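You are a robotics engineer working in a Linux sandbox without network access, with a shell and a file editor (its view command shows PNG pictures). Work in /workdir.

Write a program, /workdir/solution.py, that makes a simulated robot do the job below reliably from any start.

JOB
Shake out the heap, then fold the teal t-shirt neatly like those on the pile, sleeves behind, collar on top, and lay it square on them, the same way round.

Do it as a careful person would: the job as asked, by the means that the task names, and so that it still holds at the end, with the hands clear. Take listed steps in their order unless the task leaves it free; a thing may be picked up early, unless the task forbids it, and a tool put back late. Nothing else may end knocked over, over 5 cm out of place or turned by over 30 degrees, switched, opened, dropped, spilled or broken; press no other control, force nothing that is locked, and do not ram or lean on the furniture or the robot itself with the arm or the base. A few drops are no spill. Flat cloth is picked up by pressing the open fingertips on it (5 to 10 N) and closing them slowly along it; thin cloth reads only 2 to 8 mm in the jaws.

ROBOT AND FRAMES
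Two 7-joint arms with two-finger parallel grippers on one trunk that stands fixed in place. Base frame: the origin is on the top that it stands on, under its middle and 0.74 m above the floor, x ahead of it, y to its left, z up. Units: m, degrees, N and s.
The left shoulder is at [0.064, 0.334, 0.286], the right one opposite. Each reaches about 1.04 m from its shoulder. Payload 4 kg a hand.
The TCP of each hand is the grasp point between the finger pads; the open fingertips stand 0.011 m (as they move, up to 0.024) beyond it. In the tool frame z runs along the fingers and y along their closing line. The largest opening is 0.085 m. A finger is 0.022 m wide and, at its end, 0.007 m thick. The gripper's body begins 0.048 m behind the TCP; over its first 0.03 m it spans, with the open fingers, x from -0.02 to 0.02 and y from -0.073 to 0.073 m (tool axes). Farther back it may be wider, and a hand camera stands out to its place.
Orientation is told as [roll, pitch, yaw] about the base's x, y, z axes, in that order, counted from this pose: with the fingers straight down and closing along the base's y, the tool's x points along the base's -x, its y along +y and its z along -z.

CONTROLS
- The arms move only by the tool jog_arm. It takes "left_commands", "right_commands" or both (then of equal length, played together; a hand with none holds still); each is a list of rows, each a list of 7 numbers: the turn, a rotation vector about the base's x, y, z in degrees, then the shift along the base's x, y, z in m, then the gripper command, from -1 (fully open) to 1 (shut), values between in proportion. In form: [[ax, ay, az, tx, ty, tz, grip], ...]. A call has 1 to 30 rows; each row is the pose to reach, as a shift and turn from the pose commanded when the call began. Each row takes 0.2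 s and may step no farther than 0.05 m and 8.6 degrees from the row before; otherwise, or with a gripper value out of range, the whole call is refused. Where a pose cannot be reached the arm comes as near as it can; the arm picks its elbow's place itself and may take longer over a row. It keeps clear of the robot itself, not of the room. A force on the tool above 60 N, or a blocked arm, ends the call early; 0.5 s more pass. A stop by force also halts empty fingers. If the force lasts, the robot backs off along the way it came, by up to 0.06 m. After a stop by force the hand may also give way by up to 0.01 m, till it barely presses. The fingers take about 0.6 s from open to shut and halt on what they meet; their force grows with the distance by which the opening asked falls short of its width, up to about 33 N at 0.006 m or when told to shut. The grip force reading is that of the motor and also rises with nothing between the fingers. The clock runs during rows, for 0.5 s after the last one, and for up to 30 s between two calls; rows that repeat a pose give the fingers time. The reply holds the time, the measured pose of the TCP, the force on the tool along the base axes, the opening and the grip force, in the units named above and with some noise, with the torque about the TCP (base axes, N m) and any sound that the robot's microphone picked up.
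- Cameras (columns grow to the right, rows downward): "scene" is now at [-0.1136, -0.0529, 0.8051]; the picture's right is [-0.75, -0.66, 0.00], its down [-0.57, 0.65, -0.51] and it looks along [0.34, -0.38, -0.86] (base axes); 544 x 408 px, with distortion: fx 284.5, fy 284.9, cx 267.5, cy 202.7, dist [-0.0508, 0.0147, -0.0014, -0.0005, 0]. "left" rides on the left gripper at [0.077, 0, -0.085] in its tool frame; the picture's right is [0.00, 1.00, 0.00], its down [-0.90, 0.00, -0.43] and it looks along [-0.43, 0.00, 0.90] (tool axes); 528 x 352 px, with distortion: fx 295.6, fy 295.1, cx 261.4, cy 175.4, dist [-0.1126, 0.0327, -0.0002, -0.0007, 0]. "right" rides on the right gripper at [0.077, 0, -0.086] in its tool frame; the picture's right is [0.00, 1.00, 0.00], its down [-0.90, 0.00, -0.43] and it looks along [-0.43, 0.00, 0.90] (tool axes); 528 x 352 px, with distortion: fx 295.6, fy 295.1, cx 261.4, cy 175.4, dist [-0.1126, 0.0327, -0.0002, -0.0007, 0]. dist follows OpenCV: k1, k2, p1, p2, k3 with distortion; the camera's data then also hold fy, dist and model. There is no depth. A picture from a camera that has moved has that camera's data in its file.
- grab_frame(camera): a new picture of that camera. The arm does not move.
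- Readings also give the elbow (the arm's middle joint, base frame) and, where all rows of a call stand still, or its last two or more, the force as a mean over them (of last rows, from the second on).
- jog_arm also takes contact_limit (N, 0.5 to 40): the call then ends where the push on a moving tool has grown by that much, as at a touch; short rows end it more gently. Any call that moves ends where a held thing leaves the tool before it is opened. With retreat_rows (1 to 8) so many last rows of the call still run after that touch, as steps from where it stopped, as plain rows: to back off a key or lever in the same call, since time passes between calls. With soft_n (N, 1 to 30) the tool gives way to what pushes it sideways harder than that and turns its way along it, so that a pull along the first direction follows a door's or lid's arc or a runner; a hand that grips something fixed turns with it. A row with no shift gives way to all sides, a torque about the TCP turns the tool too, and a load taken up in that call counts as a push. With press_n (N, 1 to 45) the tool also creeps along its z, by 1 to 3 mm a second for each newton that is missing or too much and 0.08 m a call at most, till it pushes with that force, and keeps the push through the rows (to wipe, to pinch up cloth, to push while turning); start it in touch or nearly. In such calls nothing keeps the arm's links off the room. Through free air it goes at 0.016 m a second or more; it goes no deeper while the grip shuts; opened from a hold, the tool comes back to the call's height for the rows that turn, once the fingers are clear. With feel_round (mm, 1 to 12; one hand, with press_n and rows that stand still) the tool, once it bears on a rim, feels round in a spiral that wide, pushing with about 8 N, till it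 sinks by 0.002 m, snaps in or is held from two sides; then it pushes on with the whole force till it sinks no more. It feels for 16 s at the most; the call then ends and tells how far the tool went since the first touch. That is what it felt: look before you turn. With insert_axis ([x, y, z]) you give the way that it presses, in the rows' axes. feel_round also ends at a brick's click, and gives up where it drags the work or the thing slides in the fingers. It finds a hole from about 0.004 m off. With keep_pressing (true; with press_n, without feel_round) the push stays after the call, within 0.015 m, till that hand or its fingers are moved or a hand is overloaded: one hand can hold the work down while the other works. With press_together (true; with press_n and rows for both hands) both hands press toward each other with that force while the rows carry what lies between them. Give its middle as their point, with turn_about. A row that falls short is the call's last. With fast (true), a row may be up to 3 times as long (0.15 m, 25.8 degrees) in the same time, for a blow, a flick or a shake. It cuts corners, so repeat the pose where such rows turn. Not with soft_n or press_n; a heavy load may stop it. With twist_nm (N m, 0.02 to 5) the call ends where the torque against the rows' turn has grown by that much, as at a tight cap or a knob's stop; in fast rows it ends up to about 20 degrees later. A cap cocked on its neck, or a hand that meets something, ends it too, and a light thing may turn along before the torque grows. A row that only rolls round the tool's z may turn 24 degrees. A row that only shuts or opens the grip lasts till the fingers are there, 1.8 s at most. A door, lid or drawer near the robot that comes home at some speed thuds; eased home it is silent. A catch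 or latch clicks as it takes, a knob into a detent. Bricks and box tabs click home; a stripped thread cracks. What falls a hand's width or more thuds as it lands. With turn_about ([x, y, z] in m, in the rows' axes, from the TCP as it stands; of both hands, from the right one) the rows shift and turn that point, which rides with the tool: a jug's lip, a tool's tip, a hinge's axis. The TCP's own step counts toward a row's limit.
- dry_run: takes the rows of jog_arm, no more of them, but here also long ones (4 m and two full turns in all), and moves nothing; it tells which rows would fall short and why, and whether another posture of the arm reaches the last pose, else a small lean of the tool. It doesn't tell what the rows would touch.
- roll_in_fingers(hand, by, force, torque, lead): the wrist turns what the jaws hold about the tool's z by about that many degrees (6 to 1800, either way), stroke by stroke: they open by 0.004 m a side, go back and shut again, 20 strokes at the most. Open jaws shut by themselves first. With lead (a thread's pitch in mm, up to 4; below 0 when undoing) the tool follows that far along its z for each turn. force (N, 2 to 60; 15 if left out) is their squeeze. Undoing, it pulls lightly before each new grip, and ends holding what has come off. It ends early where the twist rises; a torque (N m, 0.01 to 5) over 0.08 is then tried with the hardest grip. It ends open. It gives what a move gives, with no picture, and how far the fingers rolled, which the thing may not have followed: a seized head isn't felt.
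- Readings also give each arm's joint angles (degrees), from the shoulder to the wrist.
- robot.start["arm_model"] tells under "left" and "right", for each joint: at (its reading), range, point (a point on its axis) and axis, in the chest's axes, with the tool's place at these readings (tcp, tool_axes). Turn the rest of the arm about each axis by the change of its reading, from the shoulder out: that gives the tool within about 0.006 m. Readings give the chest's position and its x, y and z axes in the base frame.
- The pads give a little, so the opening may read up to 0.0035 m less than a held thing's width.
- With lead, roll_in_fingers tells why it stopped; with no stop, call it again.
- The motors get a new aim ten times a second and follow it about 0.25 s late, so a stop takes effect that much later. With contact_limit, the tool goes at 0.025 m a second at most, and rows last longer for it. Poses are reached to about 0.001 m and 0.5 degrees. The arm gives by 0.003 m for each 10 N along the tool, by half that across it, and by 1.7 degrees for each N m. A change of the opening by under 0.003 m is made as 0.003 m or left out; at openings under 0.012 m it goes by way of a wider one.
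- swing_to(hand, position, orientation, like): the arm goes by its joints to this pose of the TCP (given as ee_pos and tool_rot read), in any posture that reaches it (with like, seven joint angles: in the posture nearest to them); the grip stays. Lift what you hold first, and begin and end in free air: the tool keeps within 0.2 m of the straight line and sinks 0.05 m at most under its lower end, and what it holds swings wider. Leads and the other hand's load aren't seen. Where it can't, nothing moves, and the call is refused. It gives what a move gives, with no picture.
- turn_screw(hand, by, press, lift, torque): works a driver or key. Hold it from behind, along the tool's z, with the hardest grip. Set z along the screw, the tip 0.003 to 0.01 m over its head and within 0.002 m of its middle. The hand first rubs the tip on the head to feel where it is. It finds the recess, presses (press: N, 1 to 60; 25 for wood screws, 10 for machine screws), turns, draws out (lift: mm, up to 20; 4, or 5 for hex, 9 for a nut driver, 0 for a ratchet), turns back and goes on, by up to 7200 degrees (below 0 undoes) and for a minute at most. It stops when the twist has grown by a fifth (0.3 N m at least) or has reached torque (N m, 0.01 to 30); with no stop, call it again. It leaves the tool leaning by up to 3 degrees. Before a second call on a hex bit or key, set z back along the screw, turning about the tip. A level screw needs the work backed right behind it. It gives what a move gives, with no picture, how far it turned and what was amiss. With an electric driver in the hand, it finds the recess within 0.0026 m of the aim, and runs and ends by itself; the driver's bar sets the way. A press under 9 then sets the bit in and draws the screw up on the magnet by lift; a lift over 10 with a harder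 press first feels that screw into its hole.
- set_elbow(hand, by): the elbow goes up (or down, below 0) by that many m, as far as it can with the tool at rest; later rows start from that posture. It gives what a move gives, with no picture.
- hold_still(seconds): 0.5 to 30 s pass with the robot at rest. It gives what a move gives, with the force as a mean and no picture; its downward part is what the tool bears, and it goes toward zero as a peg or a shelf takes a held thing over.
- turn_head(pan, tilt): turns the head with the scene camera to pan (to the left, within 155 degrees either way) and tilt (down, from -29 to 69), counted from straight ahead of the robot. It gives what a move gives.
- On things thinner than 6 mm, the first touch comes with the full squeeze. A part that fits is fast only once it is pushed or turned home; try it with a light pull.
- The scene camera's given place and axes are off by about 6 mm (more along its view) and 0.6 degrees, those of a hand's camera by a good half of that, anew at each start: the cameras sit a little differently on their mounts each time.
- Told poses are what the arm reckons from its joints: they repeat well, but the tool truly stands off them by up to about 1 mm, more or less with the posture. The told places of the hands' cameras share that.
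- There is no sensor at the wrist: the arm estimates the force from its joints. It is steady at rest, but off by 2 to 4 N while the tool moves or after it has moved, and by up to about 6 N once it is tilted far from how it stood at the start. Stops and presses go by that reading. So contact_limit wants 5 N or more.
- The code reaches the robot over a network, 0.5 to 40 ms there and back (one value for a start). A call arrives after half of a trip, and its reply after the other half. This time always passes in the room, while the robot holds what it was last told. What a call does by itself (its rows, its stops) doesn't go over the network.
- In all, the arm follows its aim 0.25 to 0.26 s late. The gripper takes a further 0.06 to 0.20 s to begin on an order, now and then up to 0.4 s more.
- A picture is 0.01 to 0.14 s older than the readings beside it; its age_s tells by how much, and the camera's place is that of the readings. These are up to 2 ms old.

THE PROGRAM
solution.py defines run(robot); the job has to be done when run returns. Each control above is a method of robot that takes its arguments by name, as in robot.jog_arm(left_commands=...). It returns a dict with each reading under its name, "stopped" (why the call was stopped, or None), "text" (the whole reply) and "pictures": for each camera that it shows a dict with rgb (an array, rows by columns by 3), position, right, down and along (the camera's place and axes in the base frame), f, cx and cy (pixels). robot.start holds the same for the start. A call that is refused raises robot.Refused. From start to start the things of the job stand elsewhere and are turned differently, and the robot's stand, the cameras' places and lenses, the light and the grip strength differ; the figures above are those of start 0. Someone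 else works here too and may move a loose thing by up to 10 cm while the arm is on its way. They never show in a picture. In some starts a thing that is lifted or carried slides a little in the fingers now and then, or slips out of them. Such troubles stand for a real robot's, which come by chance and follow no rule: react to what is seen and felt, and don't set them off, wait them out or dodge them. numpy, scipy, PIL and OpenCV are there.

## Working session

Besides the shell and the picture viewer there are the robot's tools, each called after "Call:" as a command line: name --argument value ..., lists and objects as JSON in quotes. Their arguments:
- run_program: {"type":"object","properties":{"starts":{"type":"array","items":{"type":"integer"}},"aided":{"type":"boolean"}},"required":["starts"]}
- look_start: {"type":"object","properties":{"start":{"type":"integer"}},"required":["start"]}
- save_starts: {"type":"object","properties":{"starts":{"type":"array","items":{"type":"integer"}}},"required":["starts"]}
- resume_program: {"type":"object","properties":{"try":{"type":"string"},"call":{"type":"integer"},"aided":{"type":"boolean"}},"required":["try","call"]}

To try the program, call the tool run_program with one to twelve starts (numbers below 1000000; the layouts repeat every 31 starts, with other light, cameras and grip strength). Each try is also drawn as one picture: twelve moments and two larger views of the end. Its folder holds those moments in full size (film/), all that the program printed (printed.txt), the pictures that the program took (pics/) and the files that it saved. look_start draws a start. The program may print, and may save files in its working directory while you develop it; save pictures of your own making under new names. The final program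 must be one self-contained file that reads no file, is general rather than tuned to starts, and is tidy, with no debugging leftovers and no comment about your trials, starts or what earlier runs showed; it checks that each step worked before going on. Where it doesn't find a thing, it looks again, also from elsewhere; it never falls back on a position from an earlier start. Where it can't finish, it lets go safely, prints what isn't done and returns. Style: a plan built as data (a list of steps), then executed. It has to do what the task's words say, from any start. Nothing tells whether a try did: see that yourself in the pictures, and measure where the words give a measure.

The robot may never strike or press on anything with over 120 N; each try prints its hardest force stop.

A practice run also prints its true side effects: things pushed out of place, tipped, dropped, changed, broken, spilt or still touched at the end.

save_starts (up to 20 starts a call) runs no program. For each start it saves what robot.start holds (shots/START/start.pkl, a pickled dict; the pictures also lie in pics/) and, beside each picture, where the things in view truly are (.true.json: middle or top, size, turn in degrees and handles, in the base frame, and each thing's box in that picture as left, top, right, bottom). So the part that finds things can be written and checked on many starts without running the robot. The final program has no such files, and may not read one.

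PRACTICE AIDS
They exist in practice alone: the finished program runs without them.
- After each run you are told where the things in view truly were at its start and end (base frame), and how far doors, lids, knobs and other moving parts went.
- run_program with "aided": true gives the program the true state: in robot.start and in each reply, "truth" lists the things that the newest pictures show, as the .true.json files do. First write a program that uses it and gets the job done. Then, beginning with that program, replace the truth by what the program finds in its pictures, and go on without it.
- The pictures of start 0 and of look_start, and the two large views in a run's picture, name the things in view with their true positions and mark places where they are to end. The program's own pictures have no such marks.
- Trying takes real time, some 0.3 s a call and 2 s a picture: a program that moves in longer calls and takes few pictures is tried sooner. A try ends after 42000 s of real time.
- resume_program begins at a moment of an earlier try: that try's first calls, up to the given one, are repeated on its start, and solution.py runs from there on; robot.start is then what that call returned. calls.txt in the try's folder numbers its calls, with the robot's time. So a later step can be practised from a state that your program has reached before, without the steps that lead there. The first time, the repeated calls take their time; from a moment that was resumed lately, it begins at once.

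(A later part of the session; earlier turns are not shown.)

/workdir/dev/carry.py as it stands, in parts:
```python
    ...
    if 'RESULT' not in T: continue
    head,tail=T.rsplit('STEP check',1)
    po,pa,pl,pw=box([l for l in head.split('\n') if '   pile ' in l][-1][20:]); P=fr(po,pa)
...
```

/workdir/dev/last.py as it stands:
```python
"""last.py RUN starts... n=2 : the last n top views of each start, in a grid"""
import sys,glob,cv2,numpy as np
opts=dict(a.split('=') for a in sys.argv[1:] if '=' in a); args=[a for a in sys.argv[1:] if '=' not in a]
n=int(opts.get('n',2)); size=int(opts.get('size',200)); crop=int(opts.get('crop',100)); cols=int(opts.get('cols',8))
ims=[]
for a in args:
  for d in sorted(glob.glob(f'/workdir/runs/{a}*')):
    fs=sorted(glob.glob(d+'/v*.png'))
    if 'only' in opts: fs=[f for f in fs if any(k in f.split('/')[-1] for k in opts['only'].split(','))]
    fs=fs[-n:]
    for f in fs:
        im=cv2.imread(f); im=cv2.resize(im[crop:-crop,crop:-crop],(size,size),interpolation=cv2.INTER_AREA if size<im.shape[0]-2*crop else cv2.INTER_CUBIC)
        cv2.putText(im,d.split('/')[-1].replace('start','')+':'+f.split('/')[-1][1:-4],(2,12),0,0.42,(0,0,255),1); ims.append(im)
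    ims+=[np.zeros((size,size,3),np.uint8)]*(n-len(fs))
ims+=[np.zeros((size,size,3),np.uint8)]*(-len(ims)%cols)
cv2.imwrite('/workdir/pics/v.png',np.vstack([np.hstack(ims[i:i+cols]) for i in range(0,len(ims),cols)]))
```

```bash
cd /workdir; sed -i "s/T.rsplit('STEP check',1)/T.split('STEP check',1)/" dev/carry.py; python3 dev/carry.py 022; for d in runs/022*; do echo "== $d"; grep -E "TROUBLE|taut|CAP" $d/log.txt | cut -c1-150; done; python3 - <<'E'
import glob,cv2,numpy as np
ims=[]
for d in sorted(glob.glob('runs/022*')):
    fs=sorted(glob.glob(d+'/close*.png'))
    im=cv2.imread(fs[0]) if fs else np.zeros((352,528,3),np.uint8)
    im=cv2.resize(im,(480,320)); cv2.putText(im,d[-3:],(2,16),0,0.6,(0,0,255),2); ims.append(im)
cv2.imwrite('pics/v2.png',np.vstack([np.hstack(ims[i:i+4]) for i in range(0,12,4)]))
E
```

```text
== 022_start186
  box 0.224 0.179 pinch [[35, 66], [35, -66]] [('0.0264', '0'), ('0.0059', '28')] 
  before hem [[66, 26], [43, -6]] neck [61, -9] corners [[104, 69], [-91, 92], [-108, -72], [107, -86]] top 0.058
  after  hem [[-43, -124], [-79, -134]] neck [105, -14] corners [[111, -66], [95, 62], [-167, -69], [-144, -152]] top 0.04 0.31
   RESULT 0.047, 0.038, -0.007, 1.0, 0.152
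== 022_start191
  box 0.215 0.187 pinch [[54, 66], [53, -66]] [('0.0065', '4'), ('0.0071', '19')] 
  before hem [[82, 37], [71, -35]] neck [100, 28] corners [[-104, -90], [91, -77], [87, 102], [-102, 91]] top 0.056
  after  hem [[72, 42], [54, -48]] neck [85, 25] corners [[86, -88], [91, 79], [-118, 71], [-107, -122]] top 0.047 0.29
   RESULT 0.024, -0.009, 0.010, 10.0, 0.164
== 022_start196
  after  hem [[26, -15], [8, -7]] neck [106, 12] corners [[110, -66], [81, 74], [-86, 65], [-80, -95]] top 0.055 0.22
   RESULT 0.011, 0.009, 0.003, 7.0, 0.225
== 022_start197
  after  hem [[68, 19], [60, -15]] neck [86, -2] corners [[117, -72], [106, 69], [-99, 84], [-85, -89]] top 0.047 0.25
   RESULT 0.014, 0.023, 0.013, 6.0, 0.189
== 022_start199
  box 0.222 0.206 pinch [[42, 66], [43, -66]] [('0.0072', '19'), ('0.0072', '8')] 
  before hem [[81, 60], [69, -22]] neck [110, 18] corners [[-97, -97], [93, -77], [91, 109], [-96, 95]] top 0.052
  after  hem [[65, 71], [52, -36]] neck [73, 10] corners [[68, -101], [76, 107], [-112, 93], [-118, -101]] top 0.051 0.29
   RESULT 0.026, -0.011, 0.005, -1.0, 0.249
== 022_start200
  box 0.214 0.192 pinch [[50, 66], [49, -65]] [('0.0080', '9'), ('0.0080', '15')] 
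  before hem [[92, 26], [93, -35]] neck [107, -15] corners [[94, 96], [-90, 89], [-105, -95], [99, -90]] top 0.04
  after  hem [[73, 42], [82, -47]] neck [93, -27] corners [[95, -90], [81, 93], [-105, 84], [-112, -98]] top 0.043 0.28
   RESULT 0.016, -0.002, -0.012, -1.0, 0.170
== 022_start203
  box 0.217 0.182 pinch [[49, 67], [49, -66]] [('0.0053', '9'), ('0.0068', '8')] 
  before hem [[81, 22], [72, -25]] neck [108, 1] corners [[-102, -93], [98, -70], [86, 93], [-106, 90]] top 0.05
  after  hem [[-293, 40], [-241, 51]] neck [98, 5] corners [[63, 85], [-325, 48], [-325, 25], [88, -87]] top 0.035 0.44
   RESULT 0.115, -0.006, -0.005, 3.0, 0.247
== 022_start206
  box 0.209 0.193 pinch [[55, 66], [56, -65]] [('0.0053', '3'), ('0.0055', '22')] 
  before hem [[86, 16], [63, -33]] neck [104, 16] corners [[-87, -93], [98, -72], [92, 88], [-108, 85]] top 0.043
  after  hem [[-256, 85], [-196, 72]] neck [88, 29] corners [[89, -78], [71, 99], [-311, 70], [-312, 58]] top 0.032 0.42
   RESULT 0.175, -0.003, 0.007, 6.0, 0.215
== 022_start209
  box 0.218 0.197 pinch [[53, 66], [53, -66]] [('0.0076', '13'), ('0.0059', '29')] 
  before hem [[88, 35], [85, -28]] neck [114, 6] corners [[-102, -91], [95, -92], [89, 101], [-105, 84]] top 0.038
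  after  hem [[107, 43], [103, -34]] neck [132, 11] corners [[128, 95], [-76, 82], [-76, -91], [119, -93]] top 0.041 0.29
   RESULT 0.018, 0.037, 0.001, 2.0, 0.131
== 022_start210
  box 0.211 0.177 pinch [[51, 65], [51, -66]] [('0.0080', '11'), ('0.0088', '5')] 
  before hem [[86, 20], [86, -45]] neck [108, 20] corners [[-97, -88], [92, -84], [98, 96], [-105, 85]] top 0.046
  after  hem [[-156, 77], [-119, 50]] neck [122, 14] corners [[112, -75], [126, 74], [-191, 57], [-166, -47]] top 0.044 0.36
   RESULT 0.073, 0.033, 0.013, -1.0, 0.171
== 022_start214
  box 0.214 0.171 pinch [[41, 65], [42, -66]] [('0.0073', '14'), ('0.0075', '9')] 
  before hem [[79, 26], [66, -21]] neck [76, 3] corners [[108, 71], [-108, 75], [-101, -89], [110, -66]] top 0.047
  after  hem [[-51, -97], [44, -36]] neck [88, -4] corners [[91, -77], [83, 66], [-84, 54], [-112, -99]] top 0.055 0.26
   RESULT 0.035, 0.008, -0.005, 6.0, 0.134
== 022_start216
  box 0.219 0.178 pinch [[17, 66], [17, -66]] [('0.0204', '2'), ('0.0024', '14')] 
  before hem [[76, 28], [72, -31]] neck [98, -5] corners [[73, 91], [-102, 87], [-104, -88], [106, -82]] top 0.047
  after  hem [[-28, -76], [34, -40]] neck [56, -33] corners [[81, -95], [45, 50], [-110, 61], [-106, -115]] top 0.052 0.22
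   RESULT 0.025, 0.005, -0.022, 7.0, 0.164
== runs/022_start186
 113.9   969    taut 0.413 l w0.0029 g10 z0.352 F[0.5, -1.8, 0.7] r w0.0055 g22 z0.354 F[-0.3, 0.5, -0.3]
 156.2  1297    taut 0.299 l w0.0024 g34 z0.470 F[-1.3, -1.6, -0.1] r w0.0029 g34 z0.471 F[3.6, 2.8, 0.6]
 265.3  2028 TROUBLE the right hand caught no cloth -> None l w0.0033 g8 z0.029 F[-1.2, 0.0, 3.1] r w0.0000 g28 z0.028 F[-0.4, 0.9, 5.6]
 358.9  2726 TROUBLE something sticks out -> shake l w0.0297 g0 z0.269 F[-0.5, 1.0, 0.7] r w0.0851 g0 z0.248 F[0.6, 0.5, 0.3]
 375.5  2782 TROUBLE the left hand caught no cloth -> None l w0.0000 g28 z0.070 F[0.4, 2.1, 6.8] r w0.0020 g35 z0.067 F[2.1, -0.9, 7.4]
 404.8  3150    taut 0.173 l w0.0044 g9 z0.462 F[1.8, -1.2, 1.1] r w0.0020 g31 z0.462 F[0.2, 2.2, 0.9]
 463.6  3568    taut 0.261 l w0.0024 g35 z0.470 F[-1.5, -5.2, 0.9] r w0.0024 g34 z0.473 F[3.1, 4.4, 1.3]
 483.1  3758 TROUBLE the shirt doesn't lie flat -> shake l w0.0851 g0 z0.447 F[0.2, -0.5, 1.2] r w0.0304 g0 z0.270 F[0.4, 1.4, -0.5]
 508.2  3889    taut 0.473 l w0.0033 g35 z0.352 F[2.7, -1.8, -1.0] r w0.0029 g34 z0.352 F[-0.7, 1.9, -0.4]
 551.0  4058    taut 0.296 l w0.0040 g35 z0.471 F[-1.8, -2.2, 1.1] r w0.0035 g34 z0.473 F[3.0, 1.9, 3.4]
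 561.3  4136 TIME CAP
== runs/022_start191
 101.0   834    taut 0.443 l w0.0040 g30 z0.351 F[2.1, -6.3, -1.4] r w0.0047 g19 z0.352 F[-1.9, 3.9, 0.0]
 141.8  1189    taut 0.308 l w0.0028 g29 z0.473 F[2.0, -5.6, -0.4] r w0.0028 g30 z0.472 F[-1.6, 2.3, 1.1]
 298.1  2257 TROUBLE something sticks out -> shake l w0.0301 g0 z0.270 F[0.7, -1.5, -1.2] r w0.0853 g0 z0.247 F[1.1, 0.6, 1.6]
 314.6  2328 TROUBLE the right hand caught no cloth -> None l w0.0019 g30 z0.069 F[3.7, 0.2, 8.3] r w0.0000 g25 z0.067 F[-0.5, 1.9, 6.9]
 333.6  2614    taut 0.134 l w0.0040 g29 z0.458 F[1.6, -5.5, 0.0] r w0.0028 g30 z0.462 F[-2.2, 4.3, 0.0]
 358.3  2808 TROUBLE the hem doesn't lie out straight -> shake l w0.0301 g0 z0.270 F[0.7, -0.1, -0.2] r w0.0853 g0 z0.395 F[2.4, -0.3, 0.3]
 387.7  3027    taut 0.41 l w0.0047 g18 z0.355 F[2.3, -7.2, -0.1] r w0.0047 g30 z0.355 F[-1.8, 5.3, 0.2]
 426.9  3261    taut 0.405 l w0.0025 g30 z0.472 F[-0.5, -2.5, -1.3] r w0.0037 g30 z0.471 F[-0.3, 0.4, 1.5]
 445.7  3389 TROUBLE the shirt doesn't lie flat -> shake l w0.0304 g0 z0.270 F[1.7, 0.2, 0.6] r w0.0849 g0 z0.447 F[-0.9, -0.3, -0.6]
 467.4  3542    taut 0.459 l w0.0028 g30 z0.353 F[0.7, -4.7, -1.5] r w0.0031 g30 z0.353 F[0.2, 4.4, 0.9]
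 484.9  3659 TROUBLE the hem doesn't lie out straight -> shake l w0.0295 g0 z0.197 F[0.1, -1.6, -0.7] r w0.0853 g0 z0.395 F[0.9, -0.9, 0.7]
== runs/022_start196
  99.6   621    taut 0.424 l w0.0041 g45 z0.352 F[-1.7, -1.6, 0.2] r w0.0044 g45 z0.352 F[0.3, 1.3, 1.7]
 132.2   978    taut 0.289 l w0.0027 g44 z0.447 F[-4.2, -0.7, 0.2] r w0.0027 g45 z0.448 F[3.6, -0.5, -0.4]
 243.8  1918 TROUBLE forced -> shake l w0.0219 g0 z0.270 F[-1.2, -1.5, 0.0] r w0.0852 g0 z0.247 F[1.3, -0.5, 0.1]
 267.1  2164    taut 0.157 l w0.0041 g45 z0.461 F[-3.4, -3.7, 1.6] r w0.0015 g45 z0.458 F[2.0, 2.6, 0.0]
 321.7  2540    taut 0.173 l w0.0032 g44 z0.473 F[-1.2, -3.9, 2.7] r w0.0027 g44 z0.467 F[-1.7, 3.7, 0.5]
 347.9  2753 TROUBLE the shirt doesn't lie flat -> shake l w0.0299 g0 z0.270 F[-1.3, -2.4, 0.1] r w0.0848 g0 z0.447 F[0.4, -1.4, 1.2]
 373.8  2876    taut 0.253 l w0.0032 g29 z0.352 F[-4.0, -5.7, 0.4] r w0.0032 g45 z0.352 F[1.6, 3.3, 0.7]
 414.1  3091    taut 0.288 l w0.0036 g45 z0.472 F[-1.5, -4.0, 1.0] r w0.0041 g44 z0.471 F[-1.2, 1.5, 1.5]
 434.4  3225 TROUBLE the shirt doesn't lie flat -> shake l w0.0304 g0 z0.270 F[-1.3, -2.1, 2.5] r w0.0852 g0 z0.447 F[0.4, -0.6, -0.9]
 468.6  3565    taut 0.419 l w0.0032 g45 z0.352 F[-3.7, -3.9, 0.0] r w0.0044 g13 z0.354 F[1.4, 2.3, 0.3]
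 505.9  3812    taut 0.28 l w0.0036 g45 z0.472 F[-1.3, -4.6, 0.8] r w0.0036 g45 z0.471 F[-3.0, 3.0, 1.8]
 527.5  3938 TIME CAP
== runs/022_start197
 109.1   637    taut 0.407 l w0.0060 g11 z0.353 F[3.0, -2.4, -0.8] r w0.0032 g28 z0.352 F[-2.3, 3.0, -1.4]
 149.2  1032    taut 0.286 l w0.0040 g28 z0.474 F[-1.2, -1.8, 0.2] r w0.0024 g27 z0.470 F[3.7, 1.0, -0.5]
 265.0  2047 TROUBLE forced -> shake l w0.0852 g0 z0.270 F[1.2, -0.9, 1.1] r w0.0852 g0 z0.248 F[2.4, -0.9, 1.6]
 289.6  2325    taut 0.156 l w0.0044 g27 z0.461 F[2.2, -2.2, 0.1] r w0.0052 g28 z0.460 F[1.6, 0.1, -1.2]
 312.7  2584 TROUBLE the hem doesn't lie out straight -> shake l w0.0300 g0 z0.270 F[-0.2, -0.8, -0.6] r w0.0852 g0 z0.455 F[0.6, -0.3, -1.5]
 353.6  2928    taut 0.475 l w0.0052 g4 z0.353 F[2.3, -0.6, 0.2] r w0.0040 g28 z0.353 F[-1.0, 2.8, -0.9]
 406.7  3227    taut 0.166 l w0.0040 g23 z0.446 F[-4.3, -3.8, -1.6] r w0.0028 g28 z0.445 F[6.1, 1.1, -1.0]
 442.3  3582 TROUBLE I can't make out the shirt's sides -> shake l w0.0852 g0 z0.451 F[-0.6, 1.7, -0.3] r w0.0216 g0 z0.270 F[0.4, -0.8, -1.1]
 455.9  3642 TROUBLE the left hand caught no cloth -> None l w0.0000 g23 z0.052 F[1.0, 1.4, 0.7] r w0.0032 g28 z0.029 F[1.3, -2.3, 5.2]
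 470.0  3809 TROUBLE the left hand caught no cloth -> None l w0.0008 g28 z0.036 F[-1.8, 0.2, 6.0] r w0.0060 g20 z0.032 F[2.4, -2.8, 6.4]
== runs/022_start199
  93.0   654    taut 0.445 l w0.0044 g34 z0.351 F[-0.2, -3.3, 0.3] r w0.0044 g32 z0.351 F[0.0, 3.2, 0.9]
 143.7  1244    taut 0.306 l w0.0036 g9 z0.475 F[2.0, -3.4, 0.7] r w0.0028 g33 z0.473 F[-3.1, 3.7, 0.7]
 302.9  2292 TROUBLE something sticks out -> shake l w0.0300 g0 z0.270 F[0.6, -0.2, -1.0] r w0.0848 g0 z0.248 F[-1.4, -0.4, 1.0]
 319.7  2362 TROUBLE the left hand caught no cloth -> None l w0.0000 g27 z0.068 F[0.9, 2.3, 8.0] r w0.0000 g26 z0.068 F[-0.5, 0.8, 7.1]
 338.9  2628    taut 0.154 l w0.0020 g34 z0.460 F[-0.6, -4.4, 0.4] r w0.0032 g34 z0.460 F[-0.6, 4.9, -0.2]
 359.0  2787 TROUBLE the hem doesn't lie out straight -> shake l w0.0296 g0 z0.270 F[0.2, 0.3, -0.9] r w0.0852 g0 z0.455 F[1.6, 0.1, 0.8]
 391.6  3016    taut 0.424 l w0.0040 g34 z0.353 F[0.2, -2.2, -0.3] r w0.0068 g31 z0.353 F[0.8, 1.3, 0.5]
 425.0  3244    taut 0.144 l w0.0024 g34 z0.469 F[1.3, -5.5, -0.8] r w0.0028 g34 z0.469 F[-3.0, 3.6, 1.0]
 450.0  3408 TROUBLE the shirt doesn't lie flat -> shake l w0.0304 g0 z0.270 F[0.0, 0.3, 0.2] r w0.0852 g0 z0.447 F[-0.3, -0.7, -0.2]
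 476.5  3601    taut 0.529 l w0.0028 g34 z0.352 F[0.5, -3.0, -1.0] r w0.0028 g34 z0.352 F[1.2, 3.4, 0.7]
 512.4  3867    taut 0.208 l w0.0028 g34 z0.471 F[1.2, -5.9, 0.8] r w0.0036 g34 z0.472 F[-2.7, 4.7, -0.6]
 524.5  3986 TIME CAP
== runs/022_start200
 115.5   613    taut 0.44 l w0.0048 g22 z0.352 F[2.2, -0.4, 1.1] r w0.0036 g22 z0.351 F[-2.5, 2.2, -0.4]
 158.9   983    taut 0.311 l w0.0024 g22 z0.472 F[-1.0, -2.7, 0.2] r w0.0016 g22 z0.473 F[1.6, 3.5, 0.9]
 322.5  2191 TROUBLE forced -> shake l w0.0852 g0 z0.247 F[-3.2, -0.1, -0.8] r w0.0304 g0 z0.270 F[1.0, 1.1, -0.2]
 341.4  2264 TROUBLE the left hand caught no cloth -> None l w0.0000 g17 z0.067 F[0.1, 2.2, 2.8] r w0.0000 g18 z0.071 F[-2.0, 0.4, 7.7]
 359.8  2521    taut 0.166 l w0.0024 g22 z0.462 F[2.1, -1.6, 1.4] r w0.0024 g22 z0.460 F[-3.1, 1.5, 1.9]
 423.3  2928    taut 0.291 l w0.0020 g22 z0.472 F[-1.7, -3.1, 0.2] r w0.0040 g22 z0.472 F[0.9, 2.4, -0.6]
 443.9  3020 TIME CAP
== runs/022_start203
 101.4   796    taut 0.43 l w0.0059 g24 z0.352 F[-0.6, -2.8, -0.1] r w0.0040 g30 z0.354 F[1.8, 0.1, 0.9]
 142.4  1134    taut 0.298 l w0.0028 g31 z0.472 F[1.3, -2.8, -0.5] r w0.0028 g31 z0.472 F[-1.4, 1.2, 3.0]
 312.4  2178 TROUBLE something sticks out -> shake l w0.0304 g0 z0.270 F[0.0, -0.2, 0.0] r w0.0853 g0 z0.248 F[1.2, -1.5, 2.1]
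 328.5  2257 TROUBLE the left hand caught no cloth -> None l w0.0000 g21 z0.063 F[-1.8, 3.5, 5.8] r w0.0025 g31 z0.066 F[-0.3, -1.0, 5.8]
 356.9  2709    taut 0.165 l w0.0031 g31 z0.461 F[-2.6, -2.0, -1.0] r w0.0037 g27 z0.463 F[3.1, 1.1, 1.9]
 407.6  2993    taut 0.237 l w0.0025 g31 z0.471 F[1.5, -3.3, 0.1] r w0.0031 g31 z0.472 F[-1.3, 2.7, 1.5]
 429.1  3112 TROUBLE the shirt doesn't lie flat -> shake l w0.0849 g0 z0.455 F[0.1, 0.4, 0.3] r w0.0301 g0 z0.270 F[1.0, -0.9, 2.3]
 458.6  3332    taut 0.483 l w0.0037 g31 z0.355 F[-0.6, -1.7, 0.3] r w0.0037 g31 z0.354 F[1.1, 1.8, 2.4]
 505.2  3640    taut 0.281 l w0.0031 g30 z0.473 F[2.8, -4.1, 0.3] r w0.0031 g31 z0.470 F[0.5, 0.8, 3.0]
 528.3  3794 TROUBLE the shirt lies face up -> spread l w0.0301 g0 z0.270 F[0.8, 0.1, 0.5] r w0.0853 g0 z0.447 F[1.4, -2.9, 2.5]
 530.3  3795 TIME CAP
== runs/022_start206
  97.4   613    taut 0.419 l w0.0053 g13 z0.351 F[-0.9, -1.7, -0.3] r w0.0048 g22 z0.350 F[2.2, 2.1, -1.1]
 143.2  1048    taut 0.296 l w0.0033 g22 z0.471 F[3.4, -1.6, -0.9] r w0.0029 g22 z0.470 F[-1.2, 3.4, -1.6]
 320.0  2097 TROUBLE something sticks out -> shake l w0.0304 g0 z0.270 F[1.6, -1.6, 0.0] r w0.0851 g0 z0.248 F[2.7, 1.0, -1.8]
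 345.4  2321    taut 0.163 l w0.0020 g22 z0.457 F[-0.6, -0.7, 0.3] r w0.0024 g22 z0.462 F[-0.7, 1.0, -1.3]
 398.5  2696    taut 0.245 l w0.0040 g22 z0.472 F[2.8, -1.1, 0.3] r w0.0033 g22 z0.468 F[-2.4, 3.7, 0.3]
 426.2  2843 TROUBLE the shirt doesn't lie flat -> shake l w0.0851 g0 z0.336 F[0.5, -0.8, -0.6] r w0.0299 g0 z0.270 F[1.5, 1.7, -1.2]
 460.6  3162    taut 0.376 l w0.0033 g5 z0.354 F[-0.8, -4.3, -1.7] r w0.0048 g22 z0.351 F[2.7, 4.0, -0.5]
 504.4  3432    taut 0.273 l w0.0040 g22 z0.473 F[4.7, -3.0, -1.1] r w0.0040 g22 z0.471 F[-2.9, 4.5, -0.9]
 526.8  3577 TIME CAP
== runs/022_start209
  99.8   612    taut 0.433 l w0.0050 g42 z0.351 F[-2.5, -1.3, 0.0] r w0.0033 g42 z0.352 F[0.9, 1.0, 0.9]
 137.0   958    taut 0.302 l w0.0033 g42 z0.472 F[-1.8, -3.3, -0.1] r w0.0023 g42 z0.473 F[-1.3, 4.0, 0.5]
 304.9  2099 TROUBLE it lies off the pile's edges -> shake l w0.0452 g0 z0.270 F[-0.6, -1.0, -1.1] r w0.0851 g0 z0.248 F[-1.6, -1.8, 0.8]
 333.9  2591    taut 0.138 l w0.0033 g42 z0.459 F[-3.1, -2.7, -1.9] r w0.0063 g9 z0.462 F[1.2, 2.9, 1.0]
 378.2  2895    taut 0.195 l w0.0040 g42 z0.472 F[-1.1, -3.6, -1.6] r w0.0023 g41 z0.469 F[-0.3, 4.6, -0.4]
 399.7  3027 TROUBLE the shirt doesn't lie flat -> shake l w0.0851 g0 z0.455 F[-0.4, 3.2, -2.4] r w0.0304 g0 z0.269 F[-0.4, -1.3, 0.3]
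 425.3  3178    taut 0.488 l w0.0026 g42 z0.352 F[-3.5, -1.5, -0.4] r w0.0040 g42 z0.353 F[0.5, 1.1, 0.6]
 467.3  3418    taut 0.294 l w0.0036 g42 z0.472 F[1.1, -1.6, -0.5] r w0.0036 g42 z0.472 F[-2.0, 2.0, -0.7]
 484.2  3559 TIME CAP
== runs/022_start210
 100.2   758    taut 0.412 l w0.0056 g12 z0.353 F[-0.6, 3.0, 2.6] r w0.0032 g21 z0.352 F[1.2, 0.3, 1.9]
 136.8  1059    taut 0.294 l w0.0035 g21 z0.474 F[1.3, -3.3, 0.6] r w0.0032 g21 z0.472 F[-1.4, 3.5, 0.9]
 311.6  2365 TROUBLE something sticks out -> shake l w0.0448 g0 z0.270 F[-0.3, 1.2, 0.6] r w0.0848 g0 z0.248 F[-0.9, -1.9, -0.7]
 336.1  2639    taut 0.139 l w0.0045 g21 z0.458 F[0.0, -2.0, 1.8] r w0.0045 g20 z0.460 F[0.8, 1.3, 1.2]
 385.5  2944    taut 0.263 l w0.0045 g21 z0.472 F[2.6, -1.8, 1.1] r w0.0032 g20 z0.469 F[-1.7, 1.9, 1.5]
 407.3  3055 TROUBLE the shirt doesn't lie flat -> shake l w0.0304 g0 z0.270 F[-1.0, 1.1, 1.4] r w0.0851 g0 z0.447 F[0.6, -1.8, 1.1]
 439.3  3249    taut 0.5 l w0.0040 g21 z0.353 F[-0.7, -2.2, 0.2] r w0.0040 g21 z0.355 F[1.8, 4.3, 0.7]
 478.1  3492    taut 0.272 l w0.0032 g21 z0.472 F[2.2, -2.4, 0.4] r w0.0040 g21 z0.471 F[-1.9, 3.1, 0.1]
 500.1  3655 TIME CAP
== runs/022_start214
 101.5   678    taut 0.417 l w0.0035 g21 z0.349 F[1.6, 1.1, 0.6] r w0.0047 g21 z0.350 F[0.0, 0.0, -1.2]
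 144.5  1048    taut 0.301 l w0.0025 g15 z0.471 F[-0.3, -1.4, 1.3] r w0.0035 g21 z0.472 F[1.4, 1.1, -0.6]
 322.8  2263 TROUBLE something sticks out -> shake l w0.0300 g0 z0.270 F[0.1, 0.0, -2.3] r w0.0853 g0 z0.248 F[0.3, -1.6, -1.5]
 339.1  2338 TROUBLE the right hand caught no cloth -> None l w0.0020 g20 z0.069 F[-0.6, 3.5, 6.5] r w0.0000 g17 z0.066 F[1.8, 0.2, 5.8]
 357.9  2607    taut 0.146 l w0.0032 g21 z0.460 F[2.7, -2.2, -0.7] r w0.0040 g13 z0.461 F[-2.4, 2.7, -0.5]
 430.7  3047    taut 0.198 l w0.0035 g6 z0.473 F[-0.1, -2.6, 0.6] r w0.0035 g21 z0.471 F[-0.9, 2.8, -0.9]
 455.0  3200 TROUBLE the shirt doesn't lie flat -> shake l w0.0848 g0 z0.447 F[-1.5, 0.6, 0.2] r w0.0295 g0 z0.270 F[-1.7, 0.5, -0.5]
 478.6  3363    taut 0.366 l w0.0045 g21 z0.352 F[1.2, -2.7, 0.9] r w0.0053 g13 z0.352 F[-2.1, 3.8, -1.0]
 519.7  3667    taut 0.287 l w0.0040 g21 z0.471 F[-1.6, -2.3, -0.5] r w0.0047 g21 z0.473 F[0.1, 1.8, -2.3]
 529.5  3797 TIME CAP
== runs/022_start216
  96.5   704    taut 0.428 l w0.0032 g45 z0.348 F[1.4, -2.0, -1.2] r w0.0043 g43 z0.347 F[1.9, -1.5, 1.7]
 138.2  1064    taut 0.295 l w0.0029 g45 z0.472 F[-0.1, -1.9, -0.2] r w0.0024 g45 z0.473 F[-1.5, 0.6, 2.2]
 273.0  1840 TROUBLE a hand caught only the upper layers -> None l w0.0115 g39 z0.033 F[0.6, 1.3, 8.2] r w0.0019 g45 z0.038 F[-0.5, 0.2, 1.9]
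 320.3  2326 TROUBLE something sticks out -> shake l w0.0304 g0 z0.270 F[1.3, 0.7, -1.2] r w0.0852 g0 z0.248 F[0.0, -2.8, 0.3]
 337.5  2392 TROUBLE the right hand caught no cloth -> None l w0.0012 g38 z0.064 F[0.2, 3.8, 4.9] r w0.0000 g32 z0.066 F[0.0, -0.9, 2.0]
 350.2  2505 TROUBLE the right hand caught no cloth -> None l w0.0024 g45 z0.069 F[1.4, 3.6, 5.2] r w0.0000 g36 z0.068 F[-0.8, -2.7, 4.9]
 364.8  2560 TROUBLE I can't see the shirt -> find l w0.0355 g0 z0.270 F[-0.5, 0.0, -0.4] r w0.0852 g0 z0.335 F[1.8, -1.7, 1.9]
```

View /workdir/pics/v2.png

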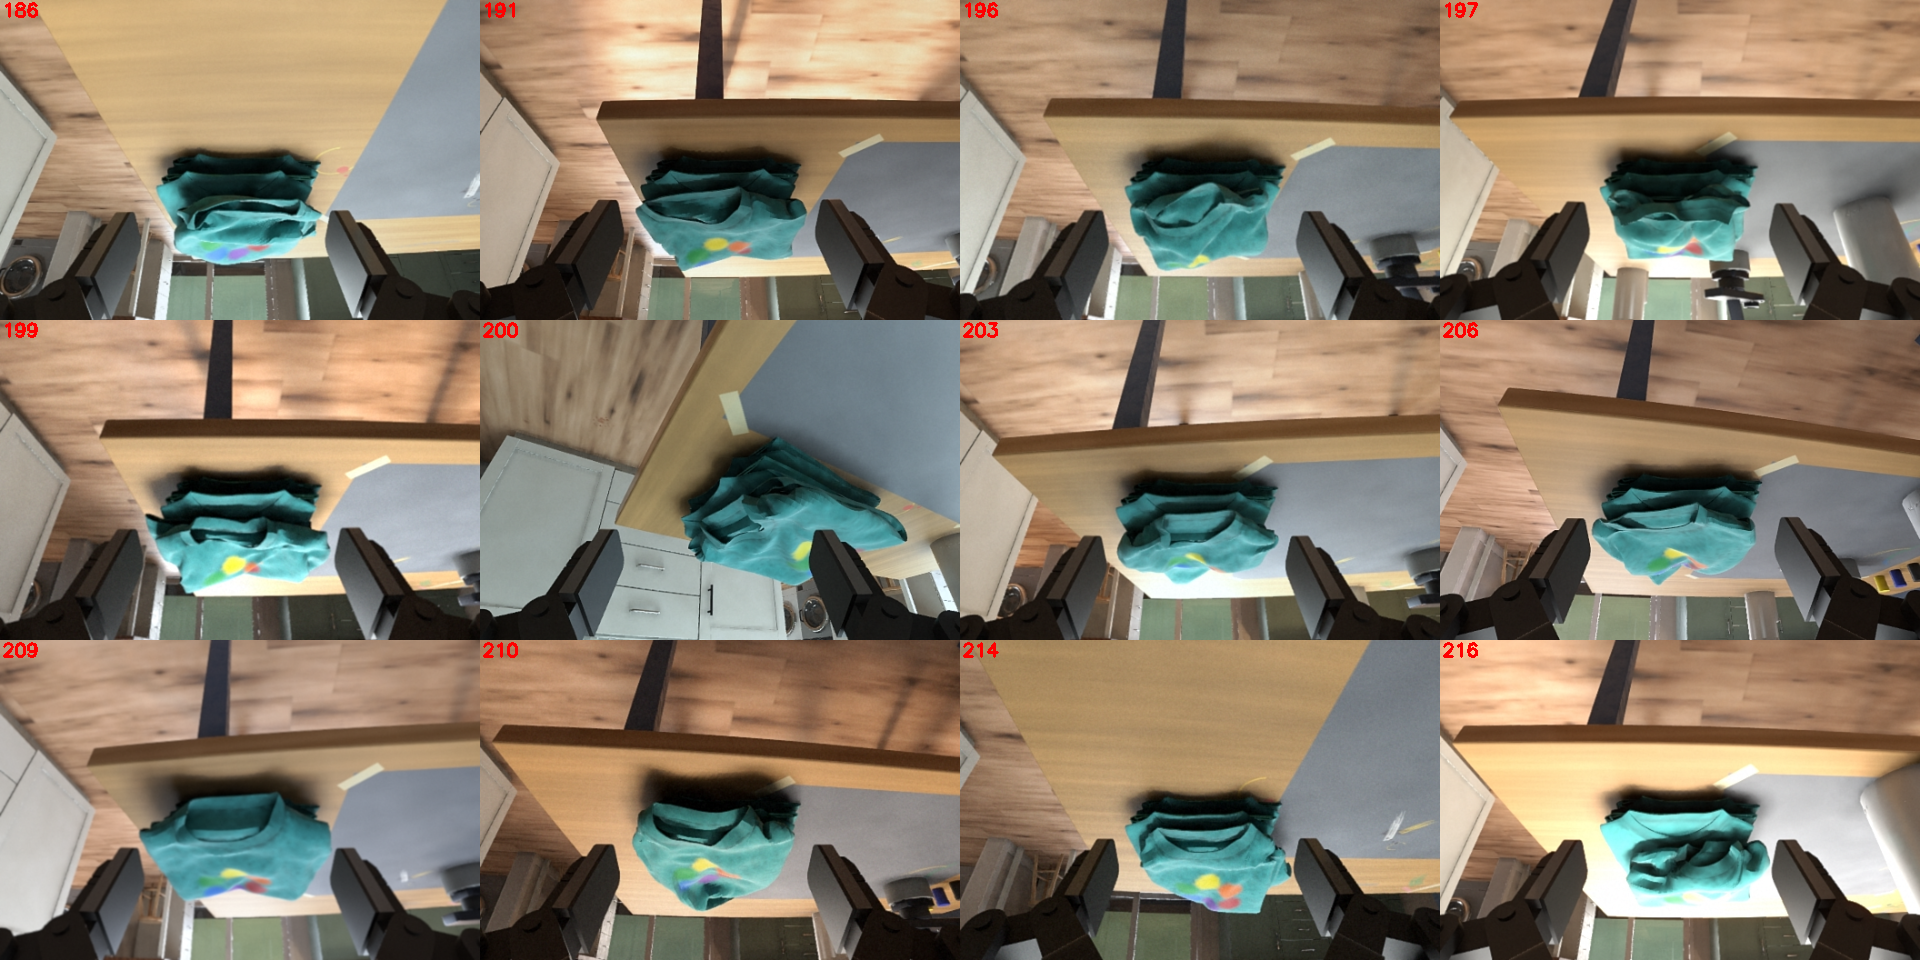

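```bash
cd /workdir
python3 dev/last.py 022 n=2 only=size,check size=320 crop=105 cols=6
```

```text
(no output)
```

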